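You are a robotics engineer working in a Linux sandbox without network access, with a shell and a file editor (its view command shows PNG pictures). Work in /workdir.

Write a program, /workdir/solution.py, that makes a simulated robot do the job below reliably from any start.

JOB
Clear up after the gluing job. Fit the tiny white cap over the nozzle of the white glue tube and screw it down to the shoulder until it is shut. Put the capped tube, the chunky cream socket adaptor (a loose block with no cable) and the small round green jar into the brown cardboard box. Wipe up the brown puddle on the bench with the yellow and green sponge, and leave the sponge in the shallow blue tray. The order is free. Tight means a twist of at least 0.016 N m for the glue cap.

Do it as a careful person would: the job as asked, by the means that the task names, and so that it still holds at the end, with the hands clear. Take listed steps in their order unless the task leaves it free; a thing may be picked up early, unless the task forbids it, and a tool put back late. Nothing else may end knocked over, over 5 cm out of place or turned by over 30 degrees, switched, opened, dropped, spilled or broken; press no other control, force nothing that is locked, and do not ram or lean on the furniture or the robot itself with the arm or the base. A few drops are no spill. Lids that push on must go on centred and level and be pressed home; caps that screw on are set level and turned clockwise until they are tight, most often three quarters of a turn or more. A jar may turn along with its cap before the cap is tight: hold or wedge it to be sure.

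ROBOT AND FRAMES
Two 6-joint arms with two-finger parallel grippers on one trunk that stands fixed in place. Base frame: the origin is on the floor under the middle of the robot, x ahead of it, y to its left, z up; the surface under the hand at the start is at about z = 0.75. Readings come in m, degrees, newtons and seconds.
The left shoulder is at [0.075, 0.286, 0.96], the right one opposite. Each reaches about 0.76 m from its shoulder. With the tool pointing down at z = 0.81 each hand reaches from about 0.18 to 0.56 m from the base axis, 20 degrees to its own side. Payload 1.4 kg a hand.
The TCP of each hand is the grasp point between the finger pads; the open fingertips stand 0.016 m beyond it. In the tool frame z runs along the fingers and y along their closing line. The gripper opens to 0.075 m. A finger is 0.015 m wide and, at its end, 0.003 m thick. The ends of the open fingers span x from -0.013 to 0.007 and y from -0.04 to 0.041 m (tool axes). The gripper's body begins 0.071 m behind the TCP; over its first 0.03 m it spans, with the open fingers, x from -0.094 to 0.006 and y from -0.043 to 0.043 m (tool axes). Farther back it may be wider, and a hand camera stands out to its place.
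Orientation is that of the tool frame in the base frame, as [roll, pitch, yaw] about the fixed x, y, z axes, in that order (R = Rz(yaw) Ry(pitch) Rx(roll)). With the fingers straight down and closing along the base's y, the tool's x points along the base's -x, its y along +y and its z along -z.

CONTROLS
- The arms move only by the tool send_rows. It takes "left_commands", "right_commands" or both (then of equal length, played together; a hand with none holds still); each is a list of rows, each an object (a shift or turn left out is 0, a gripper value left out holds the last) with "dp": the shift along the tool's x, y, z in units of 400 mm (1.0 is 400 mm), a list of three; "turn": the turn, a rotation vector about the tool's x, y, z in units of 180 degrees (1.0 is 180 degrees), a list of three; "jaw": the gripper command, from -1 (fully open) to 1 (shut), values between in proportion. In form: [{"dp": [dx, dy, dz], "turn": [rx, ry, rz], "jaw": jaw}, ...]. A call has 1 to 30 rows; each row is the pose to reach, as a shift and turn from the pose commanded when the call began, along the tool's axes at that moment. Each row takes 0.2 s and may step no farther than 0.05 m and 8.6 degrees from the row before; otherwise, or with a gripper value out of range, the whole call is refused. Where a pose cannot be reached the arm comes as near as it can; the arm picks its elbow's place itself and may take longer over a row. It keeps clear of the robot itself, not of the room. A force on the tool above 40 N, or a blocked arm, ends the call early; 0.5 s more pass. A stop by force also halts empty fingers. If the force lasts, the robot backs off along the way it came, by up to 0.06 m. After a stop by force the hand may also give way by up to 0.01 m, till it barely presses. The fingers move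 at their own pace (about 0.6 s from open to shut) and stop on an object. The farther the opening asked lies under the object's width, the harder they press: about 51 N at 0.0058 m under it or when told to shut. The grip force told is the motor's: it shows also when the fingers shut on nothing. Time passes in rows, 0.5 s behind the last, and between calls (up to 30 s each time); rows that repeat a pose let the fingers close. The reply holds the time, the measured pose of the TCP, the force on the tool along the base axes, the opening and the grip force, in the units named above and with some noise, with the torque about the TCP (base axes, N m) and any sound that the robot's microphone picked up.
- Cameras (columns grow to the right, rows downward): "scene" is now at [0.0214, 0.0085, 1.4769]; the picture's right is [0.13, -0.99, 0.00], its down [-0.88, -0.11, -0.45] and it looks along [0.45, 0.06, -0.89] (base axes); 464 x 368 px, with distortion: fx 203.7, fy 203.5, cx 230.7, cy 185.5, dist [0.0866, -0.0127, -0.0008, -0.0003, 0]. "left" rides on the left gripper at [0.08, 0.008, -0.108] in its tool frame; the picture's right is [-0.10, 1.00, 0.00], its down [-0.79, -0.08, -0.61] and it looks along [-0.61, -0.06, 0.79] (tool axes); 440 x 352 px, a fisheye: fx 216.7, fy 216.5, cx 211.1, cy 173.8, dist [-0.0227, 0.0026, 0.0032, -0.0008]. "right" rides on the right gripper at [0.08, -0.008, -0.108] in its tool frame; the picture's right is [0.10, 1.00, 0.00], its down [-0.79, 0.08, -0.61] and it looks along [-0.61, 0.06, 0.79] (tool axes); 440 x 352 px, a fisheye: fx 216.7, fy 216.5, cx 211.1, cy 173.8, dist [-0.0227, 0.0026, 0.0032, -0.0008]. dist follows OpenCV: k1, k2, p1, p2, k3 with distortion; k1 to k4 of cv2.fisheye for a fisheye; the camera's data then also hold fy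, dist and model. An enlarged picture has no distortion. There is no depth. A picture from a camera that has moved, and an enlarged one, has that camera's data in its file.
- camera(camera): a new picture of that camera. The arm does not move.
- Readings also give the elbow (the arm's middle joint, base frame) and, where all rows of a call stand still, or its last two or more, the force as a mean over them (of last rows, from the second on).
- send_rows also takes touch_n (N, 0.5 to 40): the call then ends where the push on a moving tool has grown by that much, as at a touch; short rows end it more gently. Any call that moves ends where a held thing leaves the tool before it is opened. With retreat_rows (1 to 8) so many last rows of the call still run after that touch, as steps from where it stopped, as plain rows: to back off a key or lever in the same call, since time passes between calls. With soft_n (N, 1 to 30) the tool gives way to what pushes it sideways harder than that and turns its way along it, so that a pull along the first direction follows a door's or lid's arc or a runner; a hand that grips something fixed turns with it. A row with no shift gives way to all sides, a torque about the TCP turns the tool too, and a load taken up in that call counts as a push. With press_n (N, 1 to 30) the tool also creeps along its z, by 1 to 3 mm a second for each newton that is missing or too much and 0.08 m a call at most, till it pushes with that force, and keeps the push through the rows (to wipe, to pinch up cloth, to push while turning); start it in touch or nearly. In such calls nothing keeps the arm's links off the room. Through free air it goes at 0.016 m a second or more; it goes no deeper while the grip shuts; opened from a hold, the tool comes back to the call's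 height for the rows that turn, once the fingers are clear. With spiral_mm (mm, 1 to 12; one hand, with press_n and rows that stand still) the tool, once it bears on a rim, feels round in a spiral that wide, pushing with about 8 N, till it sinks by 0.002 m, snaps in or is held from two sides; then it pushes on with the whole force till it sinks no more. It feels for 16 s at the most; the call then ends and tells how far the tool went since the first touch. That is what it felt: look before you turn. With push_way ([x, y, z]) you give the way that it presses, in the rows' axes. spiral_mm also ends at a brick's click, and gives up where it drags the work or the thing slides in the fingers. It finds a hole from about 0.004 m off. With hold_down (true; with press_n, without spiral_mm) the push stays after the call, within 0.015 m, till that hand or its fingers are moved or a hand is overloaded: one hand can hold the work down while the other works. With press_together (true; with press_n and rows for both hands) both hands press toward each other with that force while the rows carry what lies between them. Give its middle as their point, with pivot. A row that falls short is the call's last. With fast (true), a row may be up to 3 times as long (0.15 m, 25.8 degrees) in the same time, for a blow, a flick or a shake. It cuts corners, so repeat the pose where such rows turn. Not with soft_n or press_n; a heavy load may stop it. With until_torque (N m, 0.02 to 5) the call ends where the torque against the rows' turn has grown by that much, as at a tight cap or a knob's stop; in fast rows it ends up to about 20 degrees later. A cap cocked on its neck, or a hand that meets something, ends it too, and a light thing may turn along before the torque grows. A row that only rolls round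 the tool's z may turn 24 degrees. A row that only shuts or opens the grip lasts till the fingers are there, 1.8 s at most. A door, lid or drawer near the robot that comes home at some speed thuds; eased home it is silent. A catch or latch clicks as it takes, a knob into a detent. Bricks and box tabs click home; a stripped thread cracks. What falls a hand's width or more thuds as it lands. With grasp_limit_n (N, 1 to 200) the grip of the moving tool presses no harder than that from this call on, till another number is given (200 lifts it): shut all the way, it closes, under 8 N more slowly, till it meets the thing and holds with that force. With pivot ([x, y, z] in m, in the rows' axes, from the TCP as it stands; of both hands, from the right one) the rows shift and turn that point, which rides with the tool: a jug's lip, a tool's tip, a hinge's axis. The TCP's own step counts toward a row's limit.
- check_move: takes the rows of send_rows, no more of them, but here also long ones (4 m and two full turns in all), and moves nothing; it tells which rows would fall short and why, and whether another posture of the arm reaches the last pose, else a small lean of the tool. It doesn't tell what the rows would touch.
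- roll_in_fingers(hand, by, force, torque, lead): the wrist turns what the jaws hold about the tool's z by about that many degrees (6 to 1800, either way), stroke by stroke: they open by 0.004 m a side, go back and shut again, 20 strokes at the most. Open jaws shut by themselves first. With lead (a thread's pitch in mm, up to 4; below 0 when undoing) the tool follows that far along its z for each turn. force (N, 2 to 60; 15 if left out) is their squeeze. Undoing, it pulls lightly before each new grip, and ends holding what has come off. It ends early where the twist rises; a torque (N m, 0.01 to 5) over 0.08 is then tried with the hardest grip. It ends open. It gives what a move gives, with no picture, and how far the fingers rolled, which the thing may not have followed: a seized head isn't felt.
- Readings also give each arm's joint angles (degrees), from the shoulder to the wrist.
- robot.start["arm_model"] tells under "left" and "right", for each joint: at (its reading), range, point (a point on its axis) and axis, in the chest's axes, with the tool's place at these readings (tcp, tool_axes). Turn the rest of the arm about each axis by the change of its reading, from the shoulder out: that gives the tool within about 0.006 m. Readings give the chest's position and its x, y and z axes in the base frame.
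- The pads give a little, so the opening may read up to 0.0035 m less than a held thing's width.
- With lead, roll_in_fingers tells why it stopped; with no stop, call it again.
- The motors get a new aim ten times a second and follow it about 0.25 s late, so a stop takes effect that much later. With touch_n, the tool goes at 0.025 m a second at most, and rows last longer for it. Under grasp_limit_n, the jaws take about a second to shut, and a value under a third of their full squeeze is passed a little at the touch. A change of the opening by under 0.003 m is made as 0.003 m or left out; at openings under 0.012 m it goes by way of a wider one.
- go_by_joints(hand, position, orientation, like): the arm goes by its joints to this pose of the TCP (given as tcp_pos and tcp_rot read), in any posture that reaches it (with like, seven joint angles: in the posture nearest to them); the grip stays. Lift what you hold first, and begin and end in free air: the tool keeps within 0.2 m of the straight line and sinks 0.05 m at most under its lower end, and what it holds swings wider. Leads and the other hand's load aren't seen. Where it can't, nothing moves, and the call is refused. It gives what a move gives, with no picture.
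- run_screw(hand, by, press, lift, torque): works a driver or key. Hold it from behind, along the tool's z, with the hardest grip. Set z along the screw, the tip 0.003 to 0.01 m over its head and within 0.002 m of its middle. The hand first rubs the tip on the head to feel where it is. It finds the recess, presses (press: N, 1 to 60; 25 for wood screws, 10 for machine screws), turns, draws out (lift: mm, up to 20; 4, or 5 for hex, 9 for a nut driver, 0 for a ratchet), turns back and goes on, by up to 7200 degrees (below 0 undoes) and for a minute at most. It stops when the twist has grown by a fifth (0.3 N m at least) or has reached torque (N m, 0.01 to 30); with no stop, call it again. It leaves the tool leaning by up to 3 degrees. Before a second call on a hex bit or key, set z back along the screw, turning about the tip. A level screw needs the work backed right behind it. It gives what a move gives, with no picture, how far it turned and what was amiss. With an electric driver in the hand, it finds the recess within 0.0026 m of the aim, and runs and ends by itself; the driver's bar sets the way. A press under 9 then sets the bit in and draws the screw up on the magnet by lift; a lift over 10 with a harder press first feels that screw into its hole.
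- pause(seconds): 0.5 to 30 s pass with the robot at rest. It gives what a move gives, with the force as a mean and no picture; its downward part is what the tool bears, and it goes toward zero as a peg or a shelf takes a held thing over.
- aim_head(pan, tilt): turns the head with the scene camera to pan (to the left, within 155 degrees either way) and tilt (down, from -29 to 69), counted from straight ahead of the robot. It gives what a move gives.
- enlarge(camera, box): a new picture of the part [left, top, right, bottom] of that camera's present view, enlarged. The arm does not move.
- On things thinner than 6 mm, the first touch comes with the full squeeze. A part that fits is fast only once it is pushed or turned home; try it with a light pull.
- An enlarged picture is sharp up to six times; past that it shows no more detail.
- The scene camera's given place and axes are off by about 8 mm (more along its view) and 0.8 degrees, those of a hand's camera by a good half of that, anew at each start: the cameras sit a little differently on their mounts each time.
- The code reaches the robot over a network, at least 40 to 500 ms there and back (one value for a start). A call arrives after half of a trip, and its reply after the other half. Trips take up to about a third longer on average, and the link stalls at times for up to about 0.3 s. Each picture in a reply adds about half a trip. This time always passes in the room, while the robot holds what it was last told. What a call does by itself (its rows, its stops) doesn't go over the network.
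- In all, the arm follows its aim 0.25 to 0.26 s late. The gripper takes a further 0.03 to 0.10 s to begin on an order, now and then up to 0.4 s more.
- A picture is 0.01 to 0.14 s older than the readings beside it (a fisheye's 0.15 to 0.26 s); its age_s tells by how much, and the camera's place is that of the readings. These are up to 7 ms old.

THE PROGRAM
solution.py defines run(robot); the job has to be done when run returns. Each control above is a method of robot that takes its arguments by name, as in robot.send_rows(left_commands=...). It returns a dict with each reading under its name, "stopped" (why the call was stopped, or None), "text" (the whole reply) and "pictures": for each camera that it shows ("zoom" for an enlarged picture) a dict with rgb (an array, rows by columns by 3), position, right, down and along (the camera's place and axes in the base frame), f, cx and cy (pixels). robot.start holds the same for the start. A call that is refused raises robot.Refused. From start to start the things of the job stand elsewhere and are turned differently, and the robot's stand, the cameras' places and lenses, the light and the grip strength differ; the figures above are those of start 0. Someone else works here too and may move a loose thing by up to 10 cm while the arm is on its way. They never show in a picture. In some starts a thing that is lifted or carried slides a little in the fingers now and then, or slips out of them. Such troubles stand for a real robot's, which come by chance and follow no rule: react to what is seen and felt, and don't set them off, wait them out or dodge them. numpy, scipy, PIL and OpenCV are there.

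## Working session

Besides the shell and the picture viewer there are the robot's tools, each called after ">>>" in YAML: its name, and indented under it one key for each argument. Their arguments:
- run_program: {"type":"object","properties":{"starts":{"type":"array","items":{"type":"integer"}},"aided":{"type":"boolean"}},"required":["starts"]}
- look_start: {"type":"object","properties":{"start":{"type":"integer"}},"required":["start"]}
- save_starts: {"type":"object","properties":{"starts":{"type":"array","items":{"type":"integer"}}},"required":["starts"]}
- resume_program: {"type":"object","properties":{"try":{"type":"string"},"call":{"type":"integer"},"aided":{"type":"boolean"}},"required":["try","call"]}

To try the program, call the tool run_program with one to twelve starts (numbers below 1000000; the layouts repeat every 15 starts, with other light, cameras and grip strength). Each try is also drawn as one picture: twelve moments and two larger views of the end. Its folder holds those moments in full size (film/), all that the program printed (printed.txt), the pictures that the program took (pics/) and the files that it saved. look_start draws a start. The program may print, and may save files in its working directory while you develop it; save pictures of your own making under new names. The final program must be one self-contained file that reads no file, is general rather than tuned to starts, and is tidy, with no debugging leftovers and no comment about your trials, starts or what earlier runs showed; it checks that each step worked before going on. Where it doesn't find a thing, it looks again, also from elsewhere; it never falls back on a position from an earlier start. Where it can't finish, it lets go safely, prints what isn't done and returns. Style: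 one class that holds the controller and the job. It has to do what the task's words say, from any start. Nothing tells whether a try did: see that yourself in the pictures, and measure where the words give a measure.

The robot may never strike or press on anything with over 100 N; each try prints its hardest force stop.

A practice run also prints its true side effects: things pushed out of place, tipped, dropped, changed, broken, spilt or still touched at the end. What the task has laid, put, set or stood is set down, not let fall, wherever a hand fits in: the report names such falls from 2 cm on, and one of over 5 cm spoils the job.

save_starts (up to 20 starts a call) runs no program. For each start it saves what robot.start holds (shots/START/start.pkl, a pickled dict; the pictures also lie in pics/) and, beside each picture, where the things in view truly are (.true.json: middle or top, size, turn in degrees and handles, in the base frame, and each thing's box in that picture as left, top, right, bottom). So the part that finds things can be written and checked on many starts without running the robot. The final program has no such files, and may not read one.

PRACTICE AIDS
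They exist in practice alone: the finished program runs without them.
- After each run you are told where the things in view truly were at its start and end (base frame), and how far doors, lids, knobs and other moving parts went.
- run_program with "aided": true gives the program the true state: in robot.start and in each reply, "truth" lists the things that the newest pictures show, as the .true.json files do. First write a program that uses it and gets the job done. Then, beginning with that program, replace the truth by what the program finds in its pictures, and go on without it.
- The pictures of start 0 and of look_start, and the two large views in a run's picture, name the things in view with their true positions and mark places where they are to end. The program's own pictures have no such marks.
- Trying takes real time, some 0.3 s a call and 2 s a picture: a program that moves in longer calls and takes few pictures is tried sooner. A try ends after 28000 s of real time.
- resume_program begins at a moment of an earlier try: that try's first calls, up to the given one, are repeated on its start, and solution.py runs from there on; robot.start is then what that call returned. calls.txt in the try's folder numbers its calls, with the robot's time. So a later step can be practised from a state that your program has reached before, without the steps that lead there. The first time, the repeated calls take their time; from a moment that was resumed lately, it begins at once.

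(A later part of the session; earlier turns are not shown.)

View /tmp/a.png

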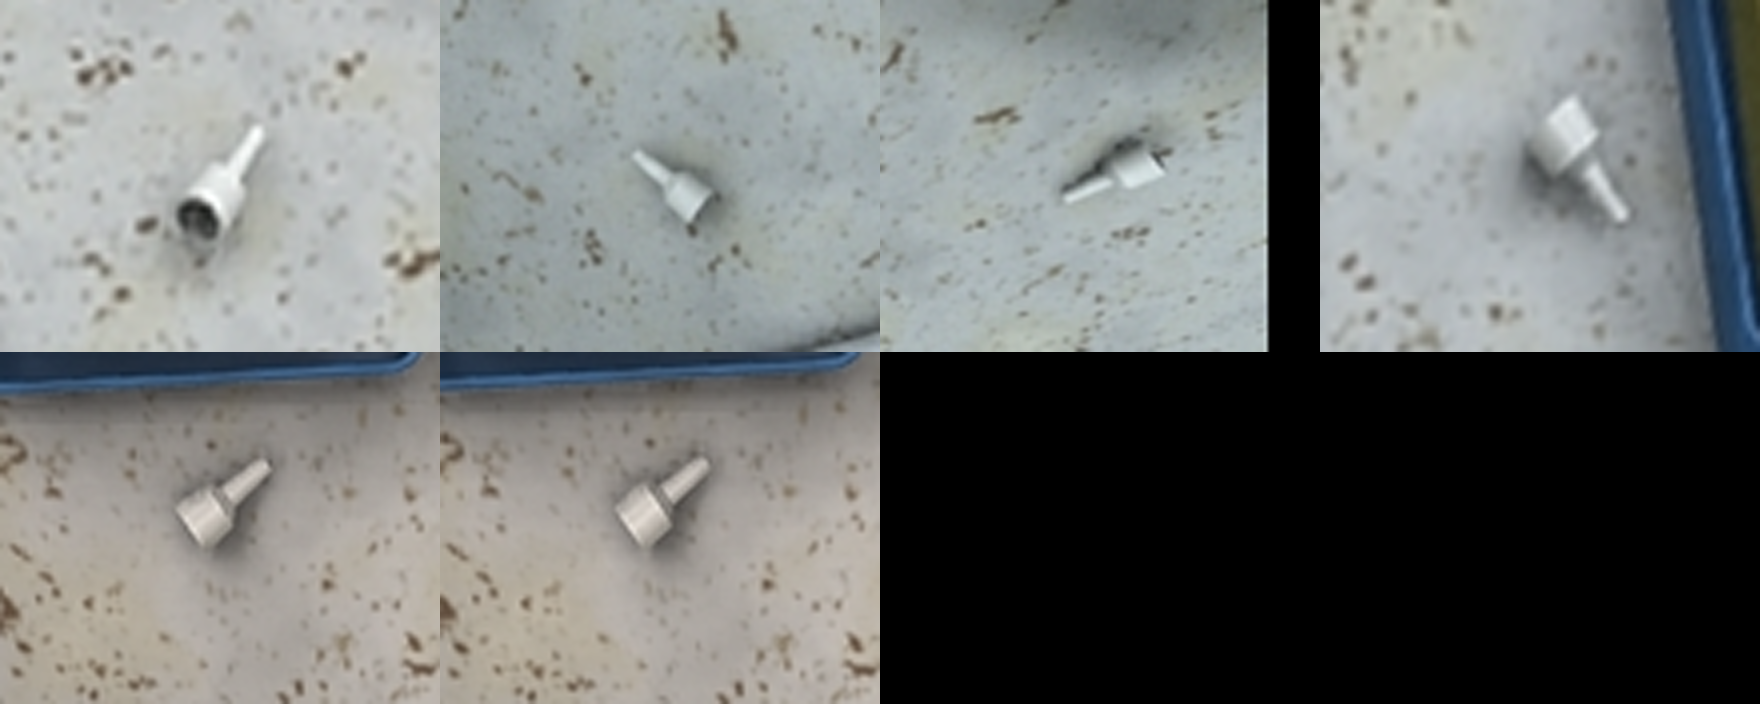

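```bash
cd /workdir/dev; wc p*.py dev.py; cat mk.sh rs.sh; cat p0_head.py
```

```text
  447  3177 23510 p0_head.py
  203  1233 11115 p1_core.py
  147   977  8942 p2_fing.py
   81   591  4843 p3_move.py
   93   798  6038 p4_plan.py
  158   999  8757 p5_hand.py
   38   233  2036 p6_wipe.py
  179  1224 10157 p7_cap.py
   85   406  4082 p8_run.py
  105   884  7922 dev.py
 1536 10522 87402 total
#!/bin/bash
cd /workdir/dev; cat p[0-8]_*.py dev.py "$@" > ../solution.py; python3 -m py_compile ../solution.py
#!/bin/bash
# rs.sh RUN CALL : build a solution that resumes at that checkpoint
d=$(ls -d /workdir/runs/$1* | head -1)
printf "def run(robot):\n    job = Dev.resume(robot, '%s/cp%03d.pkl')[0]\n    ${3:-pass}\n    job.run()\n" $d $2 > /workdir/dev/e_rs.py
/workdir/dev/mk.sh e_rs.py
"""Clears a repair bench after a gluing job: caps the glue tube, boxes three things and wipes up a puddle.

Poses are (position, rotation matrix) pairs. The head camera's top view of the bench defines the working frame.
The arms' own readings are some degrees off, so each hand is located in that frame by matching what its camera
sees of the bench against the top view.
"""
from collections import Counter, namedtuple
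from functools import partial
from types import SimpleNamespace

import cv2
import numpy as np
from scipy import ndimage, optimize
from scipy.spatial.transform import Rotation

HANDS = ('left', 'right')
CARGO = ('tube', 'adaptor', 'jar')
THINGS = CARGO + ('box', 'sponge', 'tray')
BENCH = 0.75
AREA = (0.20, 0.72, -0.58, 0.56)
PIXEL = 0.0008
REACH = 0.6
UP = np.array([0.0, 0.0, 1.0])
DOWN = np.diag([-1.0, 1.0, -1.0])
ORIGIN = SimpleNamespace(pos=np.zeros(3), yaw=0.0)
PARK = {'left': (np.array([0.22, 0.47, 1.0]), DOWN), 'right': (np.array([0.22, -0.50, 1.0]), DOWN)}
FULL_OPENING = 0.075
TIP = 0.016
JOINT_LAG = np.radians([0.2, 0.68, 0.32, 0.25, 0.34, 0.3])
JOINT_SAG = np.radians([0.0, -0.1, -0.04, 0.0, 0.0, 0.0])
# How far off the joints' zeros, the place and turn of the working frame and the turn of a hand's camera may be.
DOUBT = np.r_[np.radians([1, 1, 1.5, 3, 3, 3]), 0.012, 0.012, 0.008, np.radians([0.8] * 3 + [0.6] * 3)]
SIZE = {'tube': (0.114, 0.039, 0.026), 'cap': (0.012, 0.012, 0.019), 'adaptor': (0.084, 0.054, 0.038),
        'jar': (0.046, 0.046, 0.026), 'sponge': (0.09, 0.06, 0.032), 'tray': (0.11, 0.08, 0.018), 'box': (0.2, 0.17, 0.06),
        'tail': (0.009, 0.038, 0.005), 'upright': (0.15, 0.05, 0.16)}
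# Log colours against the bench's white (red less green, green less blue, brightness), and how far each may stray.
COLOURS = {'green': ((-0.65, 0.8, -0.5), (0.33, 0.38, 0.7)), 'moss': ((-0.48, 0.31, -0.95), (0.24, 0.2, 0.6)),
           'blue': ((-0.46, -0.36, -0.7), (0.33, 0.22, 1.1)), 'azure': ((-0.8, -0.4, -0.6), (0.45, 0.22, 0.7)),
           'card': ((0.19, 0.34, -0.75), (0.11, 0.17, 0.9)), 'cream': ((0.035, 0.16, -0.15), (0.08, 0.11, 1.0)),
           'black': ((0.0, 0.0, -2.2), (0.3, 0.3, 1.3)), 'dark': ((0.05, 0.1, -1.8), (0.5, 0.6, 1.3)), 'tan': ((0.14, 0.36, -0.45), (0.1, 0.17, 0.6)),
           'brown': ((0.38, 0.68, -1.0), (0.22, 0.36, 0.7))}
# Each thing's coloured parts, in millimetres: middle along and across, length, width (0: round), foot and top.
PARTS = {'jar': [('green', 0, 0, 45, 0, 15, 25)], 'sponge': [('moss', 0, 0, 92, 62, 29, 31)],
         'tray': [('blue', 0, 0, 109, 79, 0, 18)], 'box': [('card', 0, 0, 200, 170, 0, 60)],
         'tube': [('azure', -51, 0, 9, 38, 2.5, 2.5), ('print', -13.5, 0, 19, 21, 15.5, 15.5)],
         'tail': [('azure', 0, 0, 9, 38, 2.5, 2.5)],
         'adaptor': [('cream', -15, 0, 54, 52, 2, 36), ('tan', 7, 0, 4, 50, 37, 37), ('dark', -27.6, 10.6, 7.6, 3.6, 36, 36),
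                     ('dark', -5.6, 10.6, 7.6, 3.6, 36, 36), ('dark', -16.6, -10, 4, 9, 36, 36)]}
LEAST_MATCH = {'jar': 0.4, 'sponge': 0.5, 'tray': 0.45, 'box': 0.35, 'tube': 0.36, 'adaptor': 0.3, 'cap': 0.55}
# Where along a thing and how high over its foot the fingertips go, the opening on the way in, the squeeze, and the
# least and the greatest width in a good hold.
Grip = namedtuple('Grip', 'along height opening force least most')
GRIPS = {'sponge': Grip(0.0, 0.012, 0.075, 8, 0.02, 0.059), 'jar': Grip(0.0, 0.007, 0.07, 25, 0.039, 0.051),
         'adaptor': Grip(-0.003, 0.009, 0.075, 35, 0.045, 0.06), 'tube': Grip(0.005, 0.001, 0.047, 20, 0.022, 0.04),
         'cap': Grip(0.0, 0.0085, 0.025, 15, 0.003, 0.012)}
Chore = namedtuple('Chore', 'wording needs step after')
STATION = np.array([0.38, -0.13, 0.86])
TUBE_RIM, TUBE_AXIS = np.array([0.035, 0.0, 0.013]), np.array([0.99, 0.0, 0.14])
NECK_TOP = 0.0094
CAP_SUNK = 0.0048
CAP_SEAT, PITCH = 0.0064, 0.002
# The tube's rim in the right tool's frame while its fingers hold the shut cap by the collar, and their opening before that.
COLLAR_HOLD, CAP_OPENING = np.array([0.001, 0.0, 0.0205]), 0.034
TIGHT_TWIST = 0.035
MOST_ATTEMPTS = 8
SHOULDER = [('rim', -1, 0, 12.8, -175, -15), ('rim', -1, 0, 12.8, 5, 165)]
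NOZZLE_ABOVE = SHOULDER + [('rim', 1, 5.9, 4.4, -70, 70), ('rim', -1, 9.4, 4.4, -80, 80), ('wall', 1, 12, 1.15, 22, 0.75)]
TUBE_BELOW = [('rim', 0, 0, 12.7, -85, 85), ('rim', 0, 0, 12.7, -40, 40), ('wall', 0, -8, 13.2, -1, 12.8)]
NOZZLE_BELOW = TUBE_BELOW + [('wall', 0, 16, 1.0, 22.5, 0.72), ('rim', 0, 23.1, 0.7, -50, 50)]
TUBE_FLANKS = [('wall', 0, 15, 18, 50, 15.3), ('wall', 0, 50, 15.3, 85, 12.8), ('rim', 0, 86, 12.6, -70, 70)]
CAP_STANDING = [('rim', -1, 4.2, 5.65, -140, 140), ('rim', -1, 19, 2.0, -180, 158), ('rim', 1, 7.1, 2.5, -80, 80),
                ('wall', 1, 8, 2.5, 17, 2.1)]
CAP_HELD = [('rim', 0, 0, 5.65, -75, 75), ('rim', 0, 23.8, 2.0, -180, 158)]
CAP_WHOLE = [('wall', 0, 0.5, 5.65, 8.5, 5.65), ('rim', 0, 9, 5.65, -80, 80), ('wall', 0, 12.5, 2.5, 22, 2.1),
             ('rim', 0, 23.8, 2.0, -90, 90)]
CAP_MOUTH = [('rim', 1, 0, 4.45, -180, -10), ('rim', 1, 0, 4.45, 0, 170), ('wall', 0, 0.5, 5.65, 8.5, 5.65),
             ('rim', 0, 9, 5.65, -80, 80)]


def unit(v):
    v = np.asarray(v, float)
    return v / np.linalg.norm(v, axis=-1, keepdims=True)


def rotation(vector):
    return Rotation.from_rotvec(np.reshape(vector, (-1, 3))).as_matrix().reshape(np.shape(vector) + (3,))


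def rotvec(matrix):
    return Rotation.from_matrix(np.reshape(matrix, (-1, 3, 3))).as_rotvec().reshape(np.shape(matrix)[:-1])


def turn(axis, degrees):
    return rotation(unit(axis) * np.radians(degrees)[..., None])


def heading(degrees):
    return turn(UP, degrees)[..., 0]


def frame(z, x):
    """The rotation with this z axis whose x axis lies nearest to x."""
    z = unit(z)
    x = unit(np.asarray(x, float) - z * np.dot(x, z))
    return np.array([x, np.cross(z, x), z]).T


def make_view(picture):
    axes = np.array([picture['right'], picture['down'], picture['along']]).T
    lens = np.array([[picture['f'], 0, picture['cx']], [0, picture.get('fy', picture['f']), picture['cy']], [0, 0, 1.0]])
    return SimpleNamespace(rgb=picture['rgb'], pos=np.array(picture['position'], float), lens=lens,
                           rot=Rotation.from_matrix(axes).as_matrix(), model=picture.get('model'),
                           dist=np.array(picture.get('dist', np.zeros(4)), float))


def placed(view, pos, rot):
    return SimpleNamespace(**{**vars(view), 'pos': pos, 'rot': rot})


def project(view, points):
    points = np.asarray(points, float)
    local = (points.reshape(-1, 3) - view.pos) @ view.rot
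    k = view.dist
    if view.model == 'fisheye':
        r = np.hypot(local[:, 0], local[:, 1]) + 1e-12
        t = np.arctan2(r, local[:, 2])
        xy = local[:, :2] * (t * np.polyval([k[3], k[2], k[1], k[0], 1], t * t) / r)[:, None]
    else:
        xy = local[:, :2] / np.maximum(local[:, 2:], 1e-6)
        if view.model:
            r2 = np.minimum((xy ** 2).sum(1), 4)
            xy = xy * np.polyval([k[1], k[0], 1], r2)[:, None]
    return (xy * np.diag(view.lens)[:2] + view.lens[:2, 2]).reshape(points.shape[:-1] + (2,))


def rays(view, pixels):
    pixels = np.asarray(pixels, float)
    undistort = cv2.fisheye.undistortPoints if view.model == 'fisheye' else cv2.undistortPoints
    flat = undistort(np.ascontiguousarray(pixels.reshape(-1, 1, 2)), view.lens, view.dist).reshape(-1, 2)
    return unit(np.c_[flat, np.ones(len(flat))] @ view.rot.T).reshape(pixels.shape[:-1] + (3,))


def on_plane(view, pixels, height):
    ray = rays(view, pixels)
    return view.pos + ray * (height - view.pos[2]) / ray[..., 2:]


def plan_points(pixels, area=AREA, pixel=PIXEL, height=BENCH):
    pixels = np.asarray(pixels, float)
    return np.stack([area[1] - pixels[..., 1] * pixel, area[3] - pixels[..., 0] * pixel,
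                     np.full(pixels.shape[:-1], height)], -1)


def plan_pixels(points, area=AREA, pixel=PIXEL):
    points = np.asarray(points, float)
    return np.stack([area[3] - points[..., 1], area[1] - points[..., 0]], -1) / pixel


def top_view(view, area=AREA, pixel=PIXEL, height=BENCH, image=None):
    """The picture (or an image made from it) laid onto a level plane, and the mask of the part that it covers."""
    rows, cols = round((area[1] - area[0]) / pixel), round((area[3] - area[2]) / pixel)
    grid = np.stack(np.meshgrid(np.arange(cols), np.arange(rows)), -1)
    uv = project(view, plan_points(grid, area, pixel, height)).astype(np.float32)
    seen = (uv > 1).all(-1) & (uv < np.array(view.rgb.shape[1::-1]) - 2).all(-1)
    uv[~seen] = -9
    return cv2.remap(view.rgb if image is None else image, uv[..., 0], uv[..., 1], cv2.INTER_CUBIC), seen


def gray(rgb):
    return cv2.cvtColor(rgb, cv2.COLOR_RGB2GRAY)


def sample(image, pixels):
    """The image's values at these pixels (any array shape, last axis u and v)."""
    flat = np.float32(pixels).reshape(-1, pixels.shape[-2], 2)
    values = cv2.remap(image, flat[..., 0], flat[..., 1], cv2.INTER_LINEAR, borderMode=cv2.BORDER_REPLICATE)
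    return values.reshape(pixels.shape[:-1] + image.shape[2:])


def search(score, start, spread, rounds=14, count=300):
    """Maximises a score, which takes one parameter set per row, by narrowing a cloud of guesses."""
    random = np.random.default_rng(0)
    mean, cover = np.array(start, float), np.diag(np.square(spread))
    best, top = mean, -np.inf
    for _ in range(rounds):
        guesses = mean + random.standard_normal((count, len(mean))) @ np.linalg.cholesky(cover).T
        guesses[0], guesses[1] = best, mean
        values = score(guesses)
        order = np.argsort(-values)[:count // 10]
        best, top = guesses[order[0]], values[order[0]]
        mean = guesses[order].mean(0)
        cover = 0.3 * cover + 0.7 * np.cov(guesses[order].T)
    return best, float(top)


def log_gray(view, blur):
    return cv2.GaussianBlur(np.log(np.float32(gray(view.rgb)) + 8), (0, 0), blur)


def contrast(view, image, points, outward, gap):
    """How much higher the image is just outside each edge point than just inside it."""
    return sample(image, project(view, points + outward * gap)) - sample(image, project(view, points - outward * gap))


def round_body(view, base, axis, shape, count=16):
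    """Edge points, their outward directions and their signs for bodies of revolution, one per row of base and axis.

    A shape lists its edges in millimetres. A rim is (height, radius, from, to), in degrees from the side that faces
    the camera; a wall is (height, radius, height, radius) and gives both sides of the outline. The sign is 1 where
    the outside is the brighter, -1 where it is the darker and 0 where it may be either.
    """
    side = unit(np.cross(axis, view.pos - base))[:, None]
    base, axis = base[:, None], axis[:, None]
    front = np.cross(side, axis)
    points, outward, signs = [], [], []
    for kind, sign, *sizes in shape:
        if kind == 'rim':
            angle = np.radians(np.linspace(sizes[2], sizes[3], count))[:, None]
            radial = np.cos(angle) * front + np.sin(angle) * side
            points.append(base + (sizes[0] * axis + sizes[1] * radial) / 1000)
            across = unit(np.cross(np.cross(axis, radial), points[-1] - view.pos))
            outward.append(across * np.sign((across * radial).sum(-1, keepdims=True)))
        else:
            profile = np.tile(np.linspace(sizes[:2], sizes[2:], count // 2), (2, 1)) / 1000
            outward.append(np.repeat([1, -1], count // 2)[:, None] * side)
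            points.append(base + profile[:, :1] * axis + profile[:, 1:] * outward[-1])
        signs += [sign] * count
    return np.concatenate(points, 1), np.concatenate(outward, 1), np.array(signs)


def edge_match(view, image, points, outward, signs, gap, scale=0.12):
    step = np.tanh(contrast(view, image, points, outward, gap) / scale)
    return np.where(signs, signs * step, np.abs(step) * 1.3 - 0.3).mean(-1)


def fit_round(view, shape, base, axis, spread, tilt, gaps=(0.001, 0.0003), scale=0.12):
    """Lays a body of revolution onto the picture, near a guess. Returns its base, its axis and the match, up to 1.

    The spread is the guess's uncertainty along the base axes, or a matrix whose rows are its main directions.
    """
    reach = spread if np.ndim(spread) == 2 else np.diag(np.broadcast_to(spread, 3))
    lean = frame(axis, view.rot[:, 0])[:, :2].T * np.radians(np.broadcast_to(tilt, 2))[:, None]
    change, width, count = np.zeros(5), 1.0, 1500

    def score(changes):
        edges = round_body(view, base + changes[:, :3] @ reach, unit(axis + changes[:, 3:] @ lean), shape)
        return edge_match(view, image, *edges, gap, scale) - 0.004 * (changes ** 2).sum(1)

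    for gap in gaps:
        image = log_gray(view, 0.5 * gap * view.lens[0, 0] / np.linalg.norm(view.pos - base))
        narrow = np.minimum(width / np.maximum(np.linalg.norm(reach, axis=1), 1e-9), 1)
        change, quality = search(score, change, np.r_[narrow, [1.0 if width == 1 else 0.5] * 2], 10, count)
        width, count = gap, 300
    return base + change[:3] @ reach, unit(axis + change[3:] @ lean), quality


def overhead(image, pos):
    """A top view of the bench, made from pictures taken at one place, as the picture of a camera there."""
    focal, middle = (pos[2] - BENCH) / PIXEL, plan_pixels(pos)
    return SimpleNamespace(rgb=image, pos=pos, rot=frame(-UP, (0, -1, 0)), model=None, dist=np.zeros(4),
                           lens=np.array([[focal, 0, middle[0]], [0, focal, middle[1]], [0, 0, 1]]))


def tones(view):
    image = np.log(np.float32(view.rgb) + 8)
    light = image.mean(-1)
    low, high = np.percentile(light, (75, 95))
    image -= np.median(image[(light >= low) & (light <= high)], 0)
    return np.dstack([image[..., 0] - image[..., 1], image[..., 1] - image[..., 2], image.mean(-1)])


def likeness(view, colour):
    """How like this colour each pixel is, from 0 to 1."""
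    known = vars(view).setdefault('likeness', {})
    if colour == 'print' and colour not in known:
        strokes = cv2.morphologyEx(tones(view)[..., 2], cv2.MORPH_BLACKHAT, np.ones((7, 7)))
        known[colour] = cv2.morphologyEx(np.clip(strokes * 3 - 0.6, 0, 1), cv2.MORPH_CLOSE, np.ones((9, 9)))
    if colour not in known:
        middle, stray = np.float32(COLOURS[colour])
        known[colour] = 1 / (1 + (((cv2.GaussianBlur(tones(view), (0, 0), 0.7) - middle) / stray) ** 2).sum(-1) ** 3)
    return known[colour]


def blurred(view, image, pos, size):
    return cv2.GaussianBlur(image, (0, 0), size * view.lens[0, 0] / ((pos - view.pos) @ view.rot[:, 2]))


def outline(part):
    """Points round a part's top, in its thing's frame, and their outward directions."""
    x, y, length, width, _, top = np.array(part[1:]) / 1000
    if not width:
        outward = heading(np.arange(0, 360, 10))
        return (x, y, top) + outward * length / 2, outward
    count = round(20 * length / (length + width))
    outward = np.repeat(heading(np.arange(0, 360, 90)), [20 - count, count] * 2, 0)
    along = np.concatenate([np.linspace(-0.85, 0.85, n + 2)[1:-1] * (n + 1) / n for n in [20 - count, count] * 2])
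    return (x, y, top) + (outward + along[:, None] * np.cross(UP, outward)) * (length / 2, width / 2, 0), outward


def fit_parts(view, name, pos, yaw, seen=None):
    """Lays a thing's coloured parts onto the picture, near a guess. Returns it, with the match (up to 1).

    Edges count only where the mask of the seen part, if there is one, is set.
    """
    parts = [(*outline(part), (part[6] - part[5]) / 1000, min(part[3], part[4] or part[3]) / 2000) for part in PARTS[name]]

    def score(changes):
        total, rot = 1.0, np.swapaxes(turn(UP, yaw + changes[:, 2]), 1, 2)
        for (points, outward, height, half), image in zip(parts, images):
            points = pos + changes[:, None, :3] * (1, 1, 0) + (1 + changes[:, None, 3:]) * points @ rot
            outward = outward @ rot
            points[..., 2] -= height * (((view.pos - points) * outward).sum(-1) > 0)
            inside, outside = project(view, points - outward * min(gap, half)), project(view, points + outward * gap)
            step = sample(image, inside) - sample(image, outside)
            if seen is not None:
                weight = sample(seen, inside) * sample(seen, outside)
                step = step * weight / np.sqrt(0.6 * np.maximum(weight.mean(-1, keepdims=True), 0.35))
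            total = total * (np.maximum(step.mean(-1), 0) + 0.02)
        return total ** (1 / len(parts)) - 20 * changes[:, 3] ** 2

    change, reach = np.zeros(4), np.array([0.008, 0.008, 12, 0.01])
    for gap, count in ((0.006, 600), (0.002, 200)):
        images = [blurred(view, likeness(view, part[0]), pos, min(gap, sizes[3]) / 2) for part, sizes in zip(PARTS[name], parts)]
        change, match = search(score, change, reach, 8, count)
        reach = np.minimum(reach, (0.003, 0.003, 4, 1))
    return SimpleNamespace(pos=pos + change[:3] * (1, 1, 0), yaw=yaw + change[2], match=match)


def fit_thing(view, name, pos, yaw):
    """Lays a thing onto the picture by its parts; a tube whose print does not show, by its tail and its flanks."""
    thing = fit_parts(view, name, pos, yaw)
    if name != 'tube' or thing.match > 0.42:
        return thing
    tail = fit_parts(view, 'tail', pos - heading(yaw) * 0.051, yaw)
    base, axis, match = fit_round(view, TUBE_FLANKS, tail.pos + UP * 0.0025, unit(heading(tail.yaw) + UP * 0.13),
                                  (0.001, 0.001, 0), 6, (0.003, 0.0012), 0.08)
    along = (on_plane(view, project(view, base + axis * 0.086), pos[2] + 0.013) - base) @ turn(UP, yaw)
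    yaw, match = yaw + np.degrees(np.arctan2(along[1], along[0])), min(match, tail.match) - 0.3
    return thing if thing.match > match else SimpleNamespace(pos=tail.pos + heading(yaw) * 0.051, yaw=yaw, match=match)


def scan(view, name):
    """Rough places and turns at which the picture looks like a thing, anywhere on the bench."""
    pixel, yaws, total = 0.003, np.arange(0, 360 if len(PARTS[name]) > 1 else 180, 10), 1.0
    half = int(np.hypot(*SIZE[name][:2]) / 2 / pixel) + 6
    grid = np.stack(np.meshgrid(*[np.arange(half, -half - 1, -1) * pixel] * 2, [0], indexing='ij'), -1)[:, :, 0]
    for colour, *sizes in PARTS[name]:
        x, y, length, width, *levels = np.array(sizes) / 1000
        image, scores = cv2.GaussianBlur(likeness(view, colour), (0, 0), 1.5), []
        layer = np.minimum(*[top_view(view, pixel=pixel, height=BENCH + level, image=image)[0] for level in levels])
        for yaw in yaws:
            beyond = (np.abs((grid @ turn(UP, yaw))[..., :2] - (x, y)) - (length / 2, (width or length) / 2)).max(-1)
            inside = np.clip(0.5 - beyond / pixel, 0, 1)
            around = (beyond < 0.012) * (1 - inside)
            scores.append(cv2.filter2D(layer, -1, np.float32(inside / inside.sum() - around / around.sum())))
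        total = total * (np.maximum(scores, 0) + 0.02)
    best, found = total.max(0), []
    for _ in range(3):
        row, col = np.unravel_index(best.argmax(), best.shape)
        found.append((plan_points((col, row), pixel=pixel), float(yaws[total[:, row, col].argmax()])))
        cv2.circle(best, (int(col), int(row)), 10, -1.0, -1)
    return found


def locate(view, name, old=None):
    """The best sight of a thing anywhere in the picture, its old place included, or None."""
    guesses = scan(view, name) + ([(np.r_[old.pos[:2], BENCH], old.yaw)] if old else [])
    if name == 'box':
        guesses.append((guesses[0][0], guesses[0][1] + 90))
    if name == 'tube':
        guesses += [(pos + heading(yaw + half) * 0.051, yaw + half) for pos, yaw in scan(view, 'tail') for half in (0, 180)]
    best = max((fit_thing(view, name, *guess) for guess in guesses), key=lambda thing: thing.match)
    return best if best.match > LEAST_MATCH[name] else None


def carried(pos, yaw, local_pos, local_rot):
    """A pose that is given in a thing's frame, in the working frame. Takes one or many of each."""
    rot = turn(UP, yaw)
    return pos + (rot @ local_pos[..., None])[..., 0], rot @ local_rot


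def footprint(name):
    """Points round a thing's foot, in its own frame."""
    length, width = np.multiply(SIZE[name][:2], 1000)
    points = outline((None, 0, 0, length, width * (length != width), 0, 0))[0][::2]
    return points if length == width else np.r_[points, corners(name, ORIGIN)[::2]]


def slack(name):
    """How far a thing can slide down in the fingers and still be held."""
    return SIZE[name][2] - GRIPS[name].height


def corners(name, thing):
    signs = np.array([(x, y, z) for x in (-0.5, 0.5) for y in (-0.5, 0.5) for z in (0, 1)])
    return thing.pos + (signs * SIZE[name]) @ turn(UP, thing.yaw).T


def covered(plan, things):
    """The mask of the parts of the top view that these things hide."""
    mask = np.zeros(plan.rgb.shape[:2], np.uint8)
    for name, thing in things.items():
        cv2.fillConvexPoly(mask, cv2.convexHull(np.int32(project(plan, corners(name, thing)))), 1)
    return mask


def bare_bench(plan):
    """The mask of the largest pale and colourless patch of the top view."""
    pale = np.uint8((np.abs(tones(plan) - (0, 0, -0.1)) < (0.1, 0.14, 0.45)).all(-1))
    pale[:round((AREA[1] - REACH) / PIXEL)] = 0
    _, labels, stats, _ = cv2.connectedComponentsWithStats(cv2.medianBlur(pale, 11), connectivity=4)
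    bare = labels == 1 + stats[1:, cv2.CC_STAT_AREA].argmax()
    _, labels, stats, _ = cv2.connectedComponentsWithStats(np.uint8(~bare))
    return np.uint8(bare | (stats[labels, cv2.CC_STAT_AREA] * PIXEL ** 2 < 0.0005))


def specks(plan, mask, count):
    """Places of small colourless marks on the bench; its brown stains cancel out."""
    shade = cv2.GaussianBlur(tones(plan) @ np.float32((1.2, 1.2, 1)), (0, 0), 0.8)
    level = np.uint8(np.clip(170 + 100 * shade, 0, 255))
    relief = np.clip(np.float32(level) - cv2.medianBlur(level, 31), -25, 25) * mask
    strength = np.multiply(*[cv2.GaussianBlur(np.maximum(part, 0), (0, 0), 5) for part in (relief - 4, -relief - 6)])
    found = []
    for _ in range(count):
        row, col = np.unravel_index(strength.argmax(), strength.shape)
        found.append(plan_points((col, row)))
        cv2.circle(strength, (int(col), int(row)), 20, 0.0, -1)
    return found


def hand_points(opening):
    """Points on the outside of a hand, in its tool frame: first the fingertips' four, last the body's 24."""
    points = [(x, side * (opening / 2 + 0.005 - 0.14 * z), z) for z in np.linspace(0.015, -0.06, 7) for side in (1, -1)
              for x in (min(0.6 * z, 1.14 * z) - 0.013, 0.005 + min(0.13 * z, 0.27 * z))]
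    points += [(x, y, z) for x in (-0.094, -0.044, 0.006) for y in (-0.046, 0, 0.046) for z in (-0.071, -0.11)]
    points += [(x, y, z) for x, z in ((0.07, -0.098), (0.1, -0.125), (-0.044, -0.2)) for y in (-0.025, 0.025)]
    return np.array(points)


def block_distance(points, name, thing):
    """Distances from the block that a thing takes up. The box and the tray are hollow to a set of points that begins in them."""
    size = np.array(SIZE[name])
    beyond = np.abs((points - thing.pos - UP * size[2] / 2) @ turn(UP, thing.yaw)) - size / 2
    if name in ('box', 'tray'):
        outside = beyond[..., :2].max(-1, keepdims=True)
        beyond[..., :2] = np.where(outside[..., :1, :] < 0, [-1, 0] * outside - (0.004, 1), beyond[..., :2])
    return np.linalg.norm(np.maximum(beyond, 0), axis=-1) + np.minimum(beyond.max(-1), 0)
```

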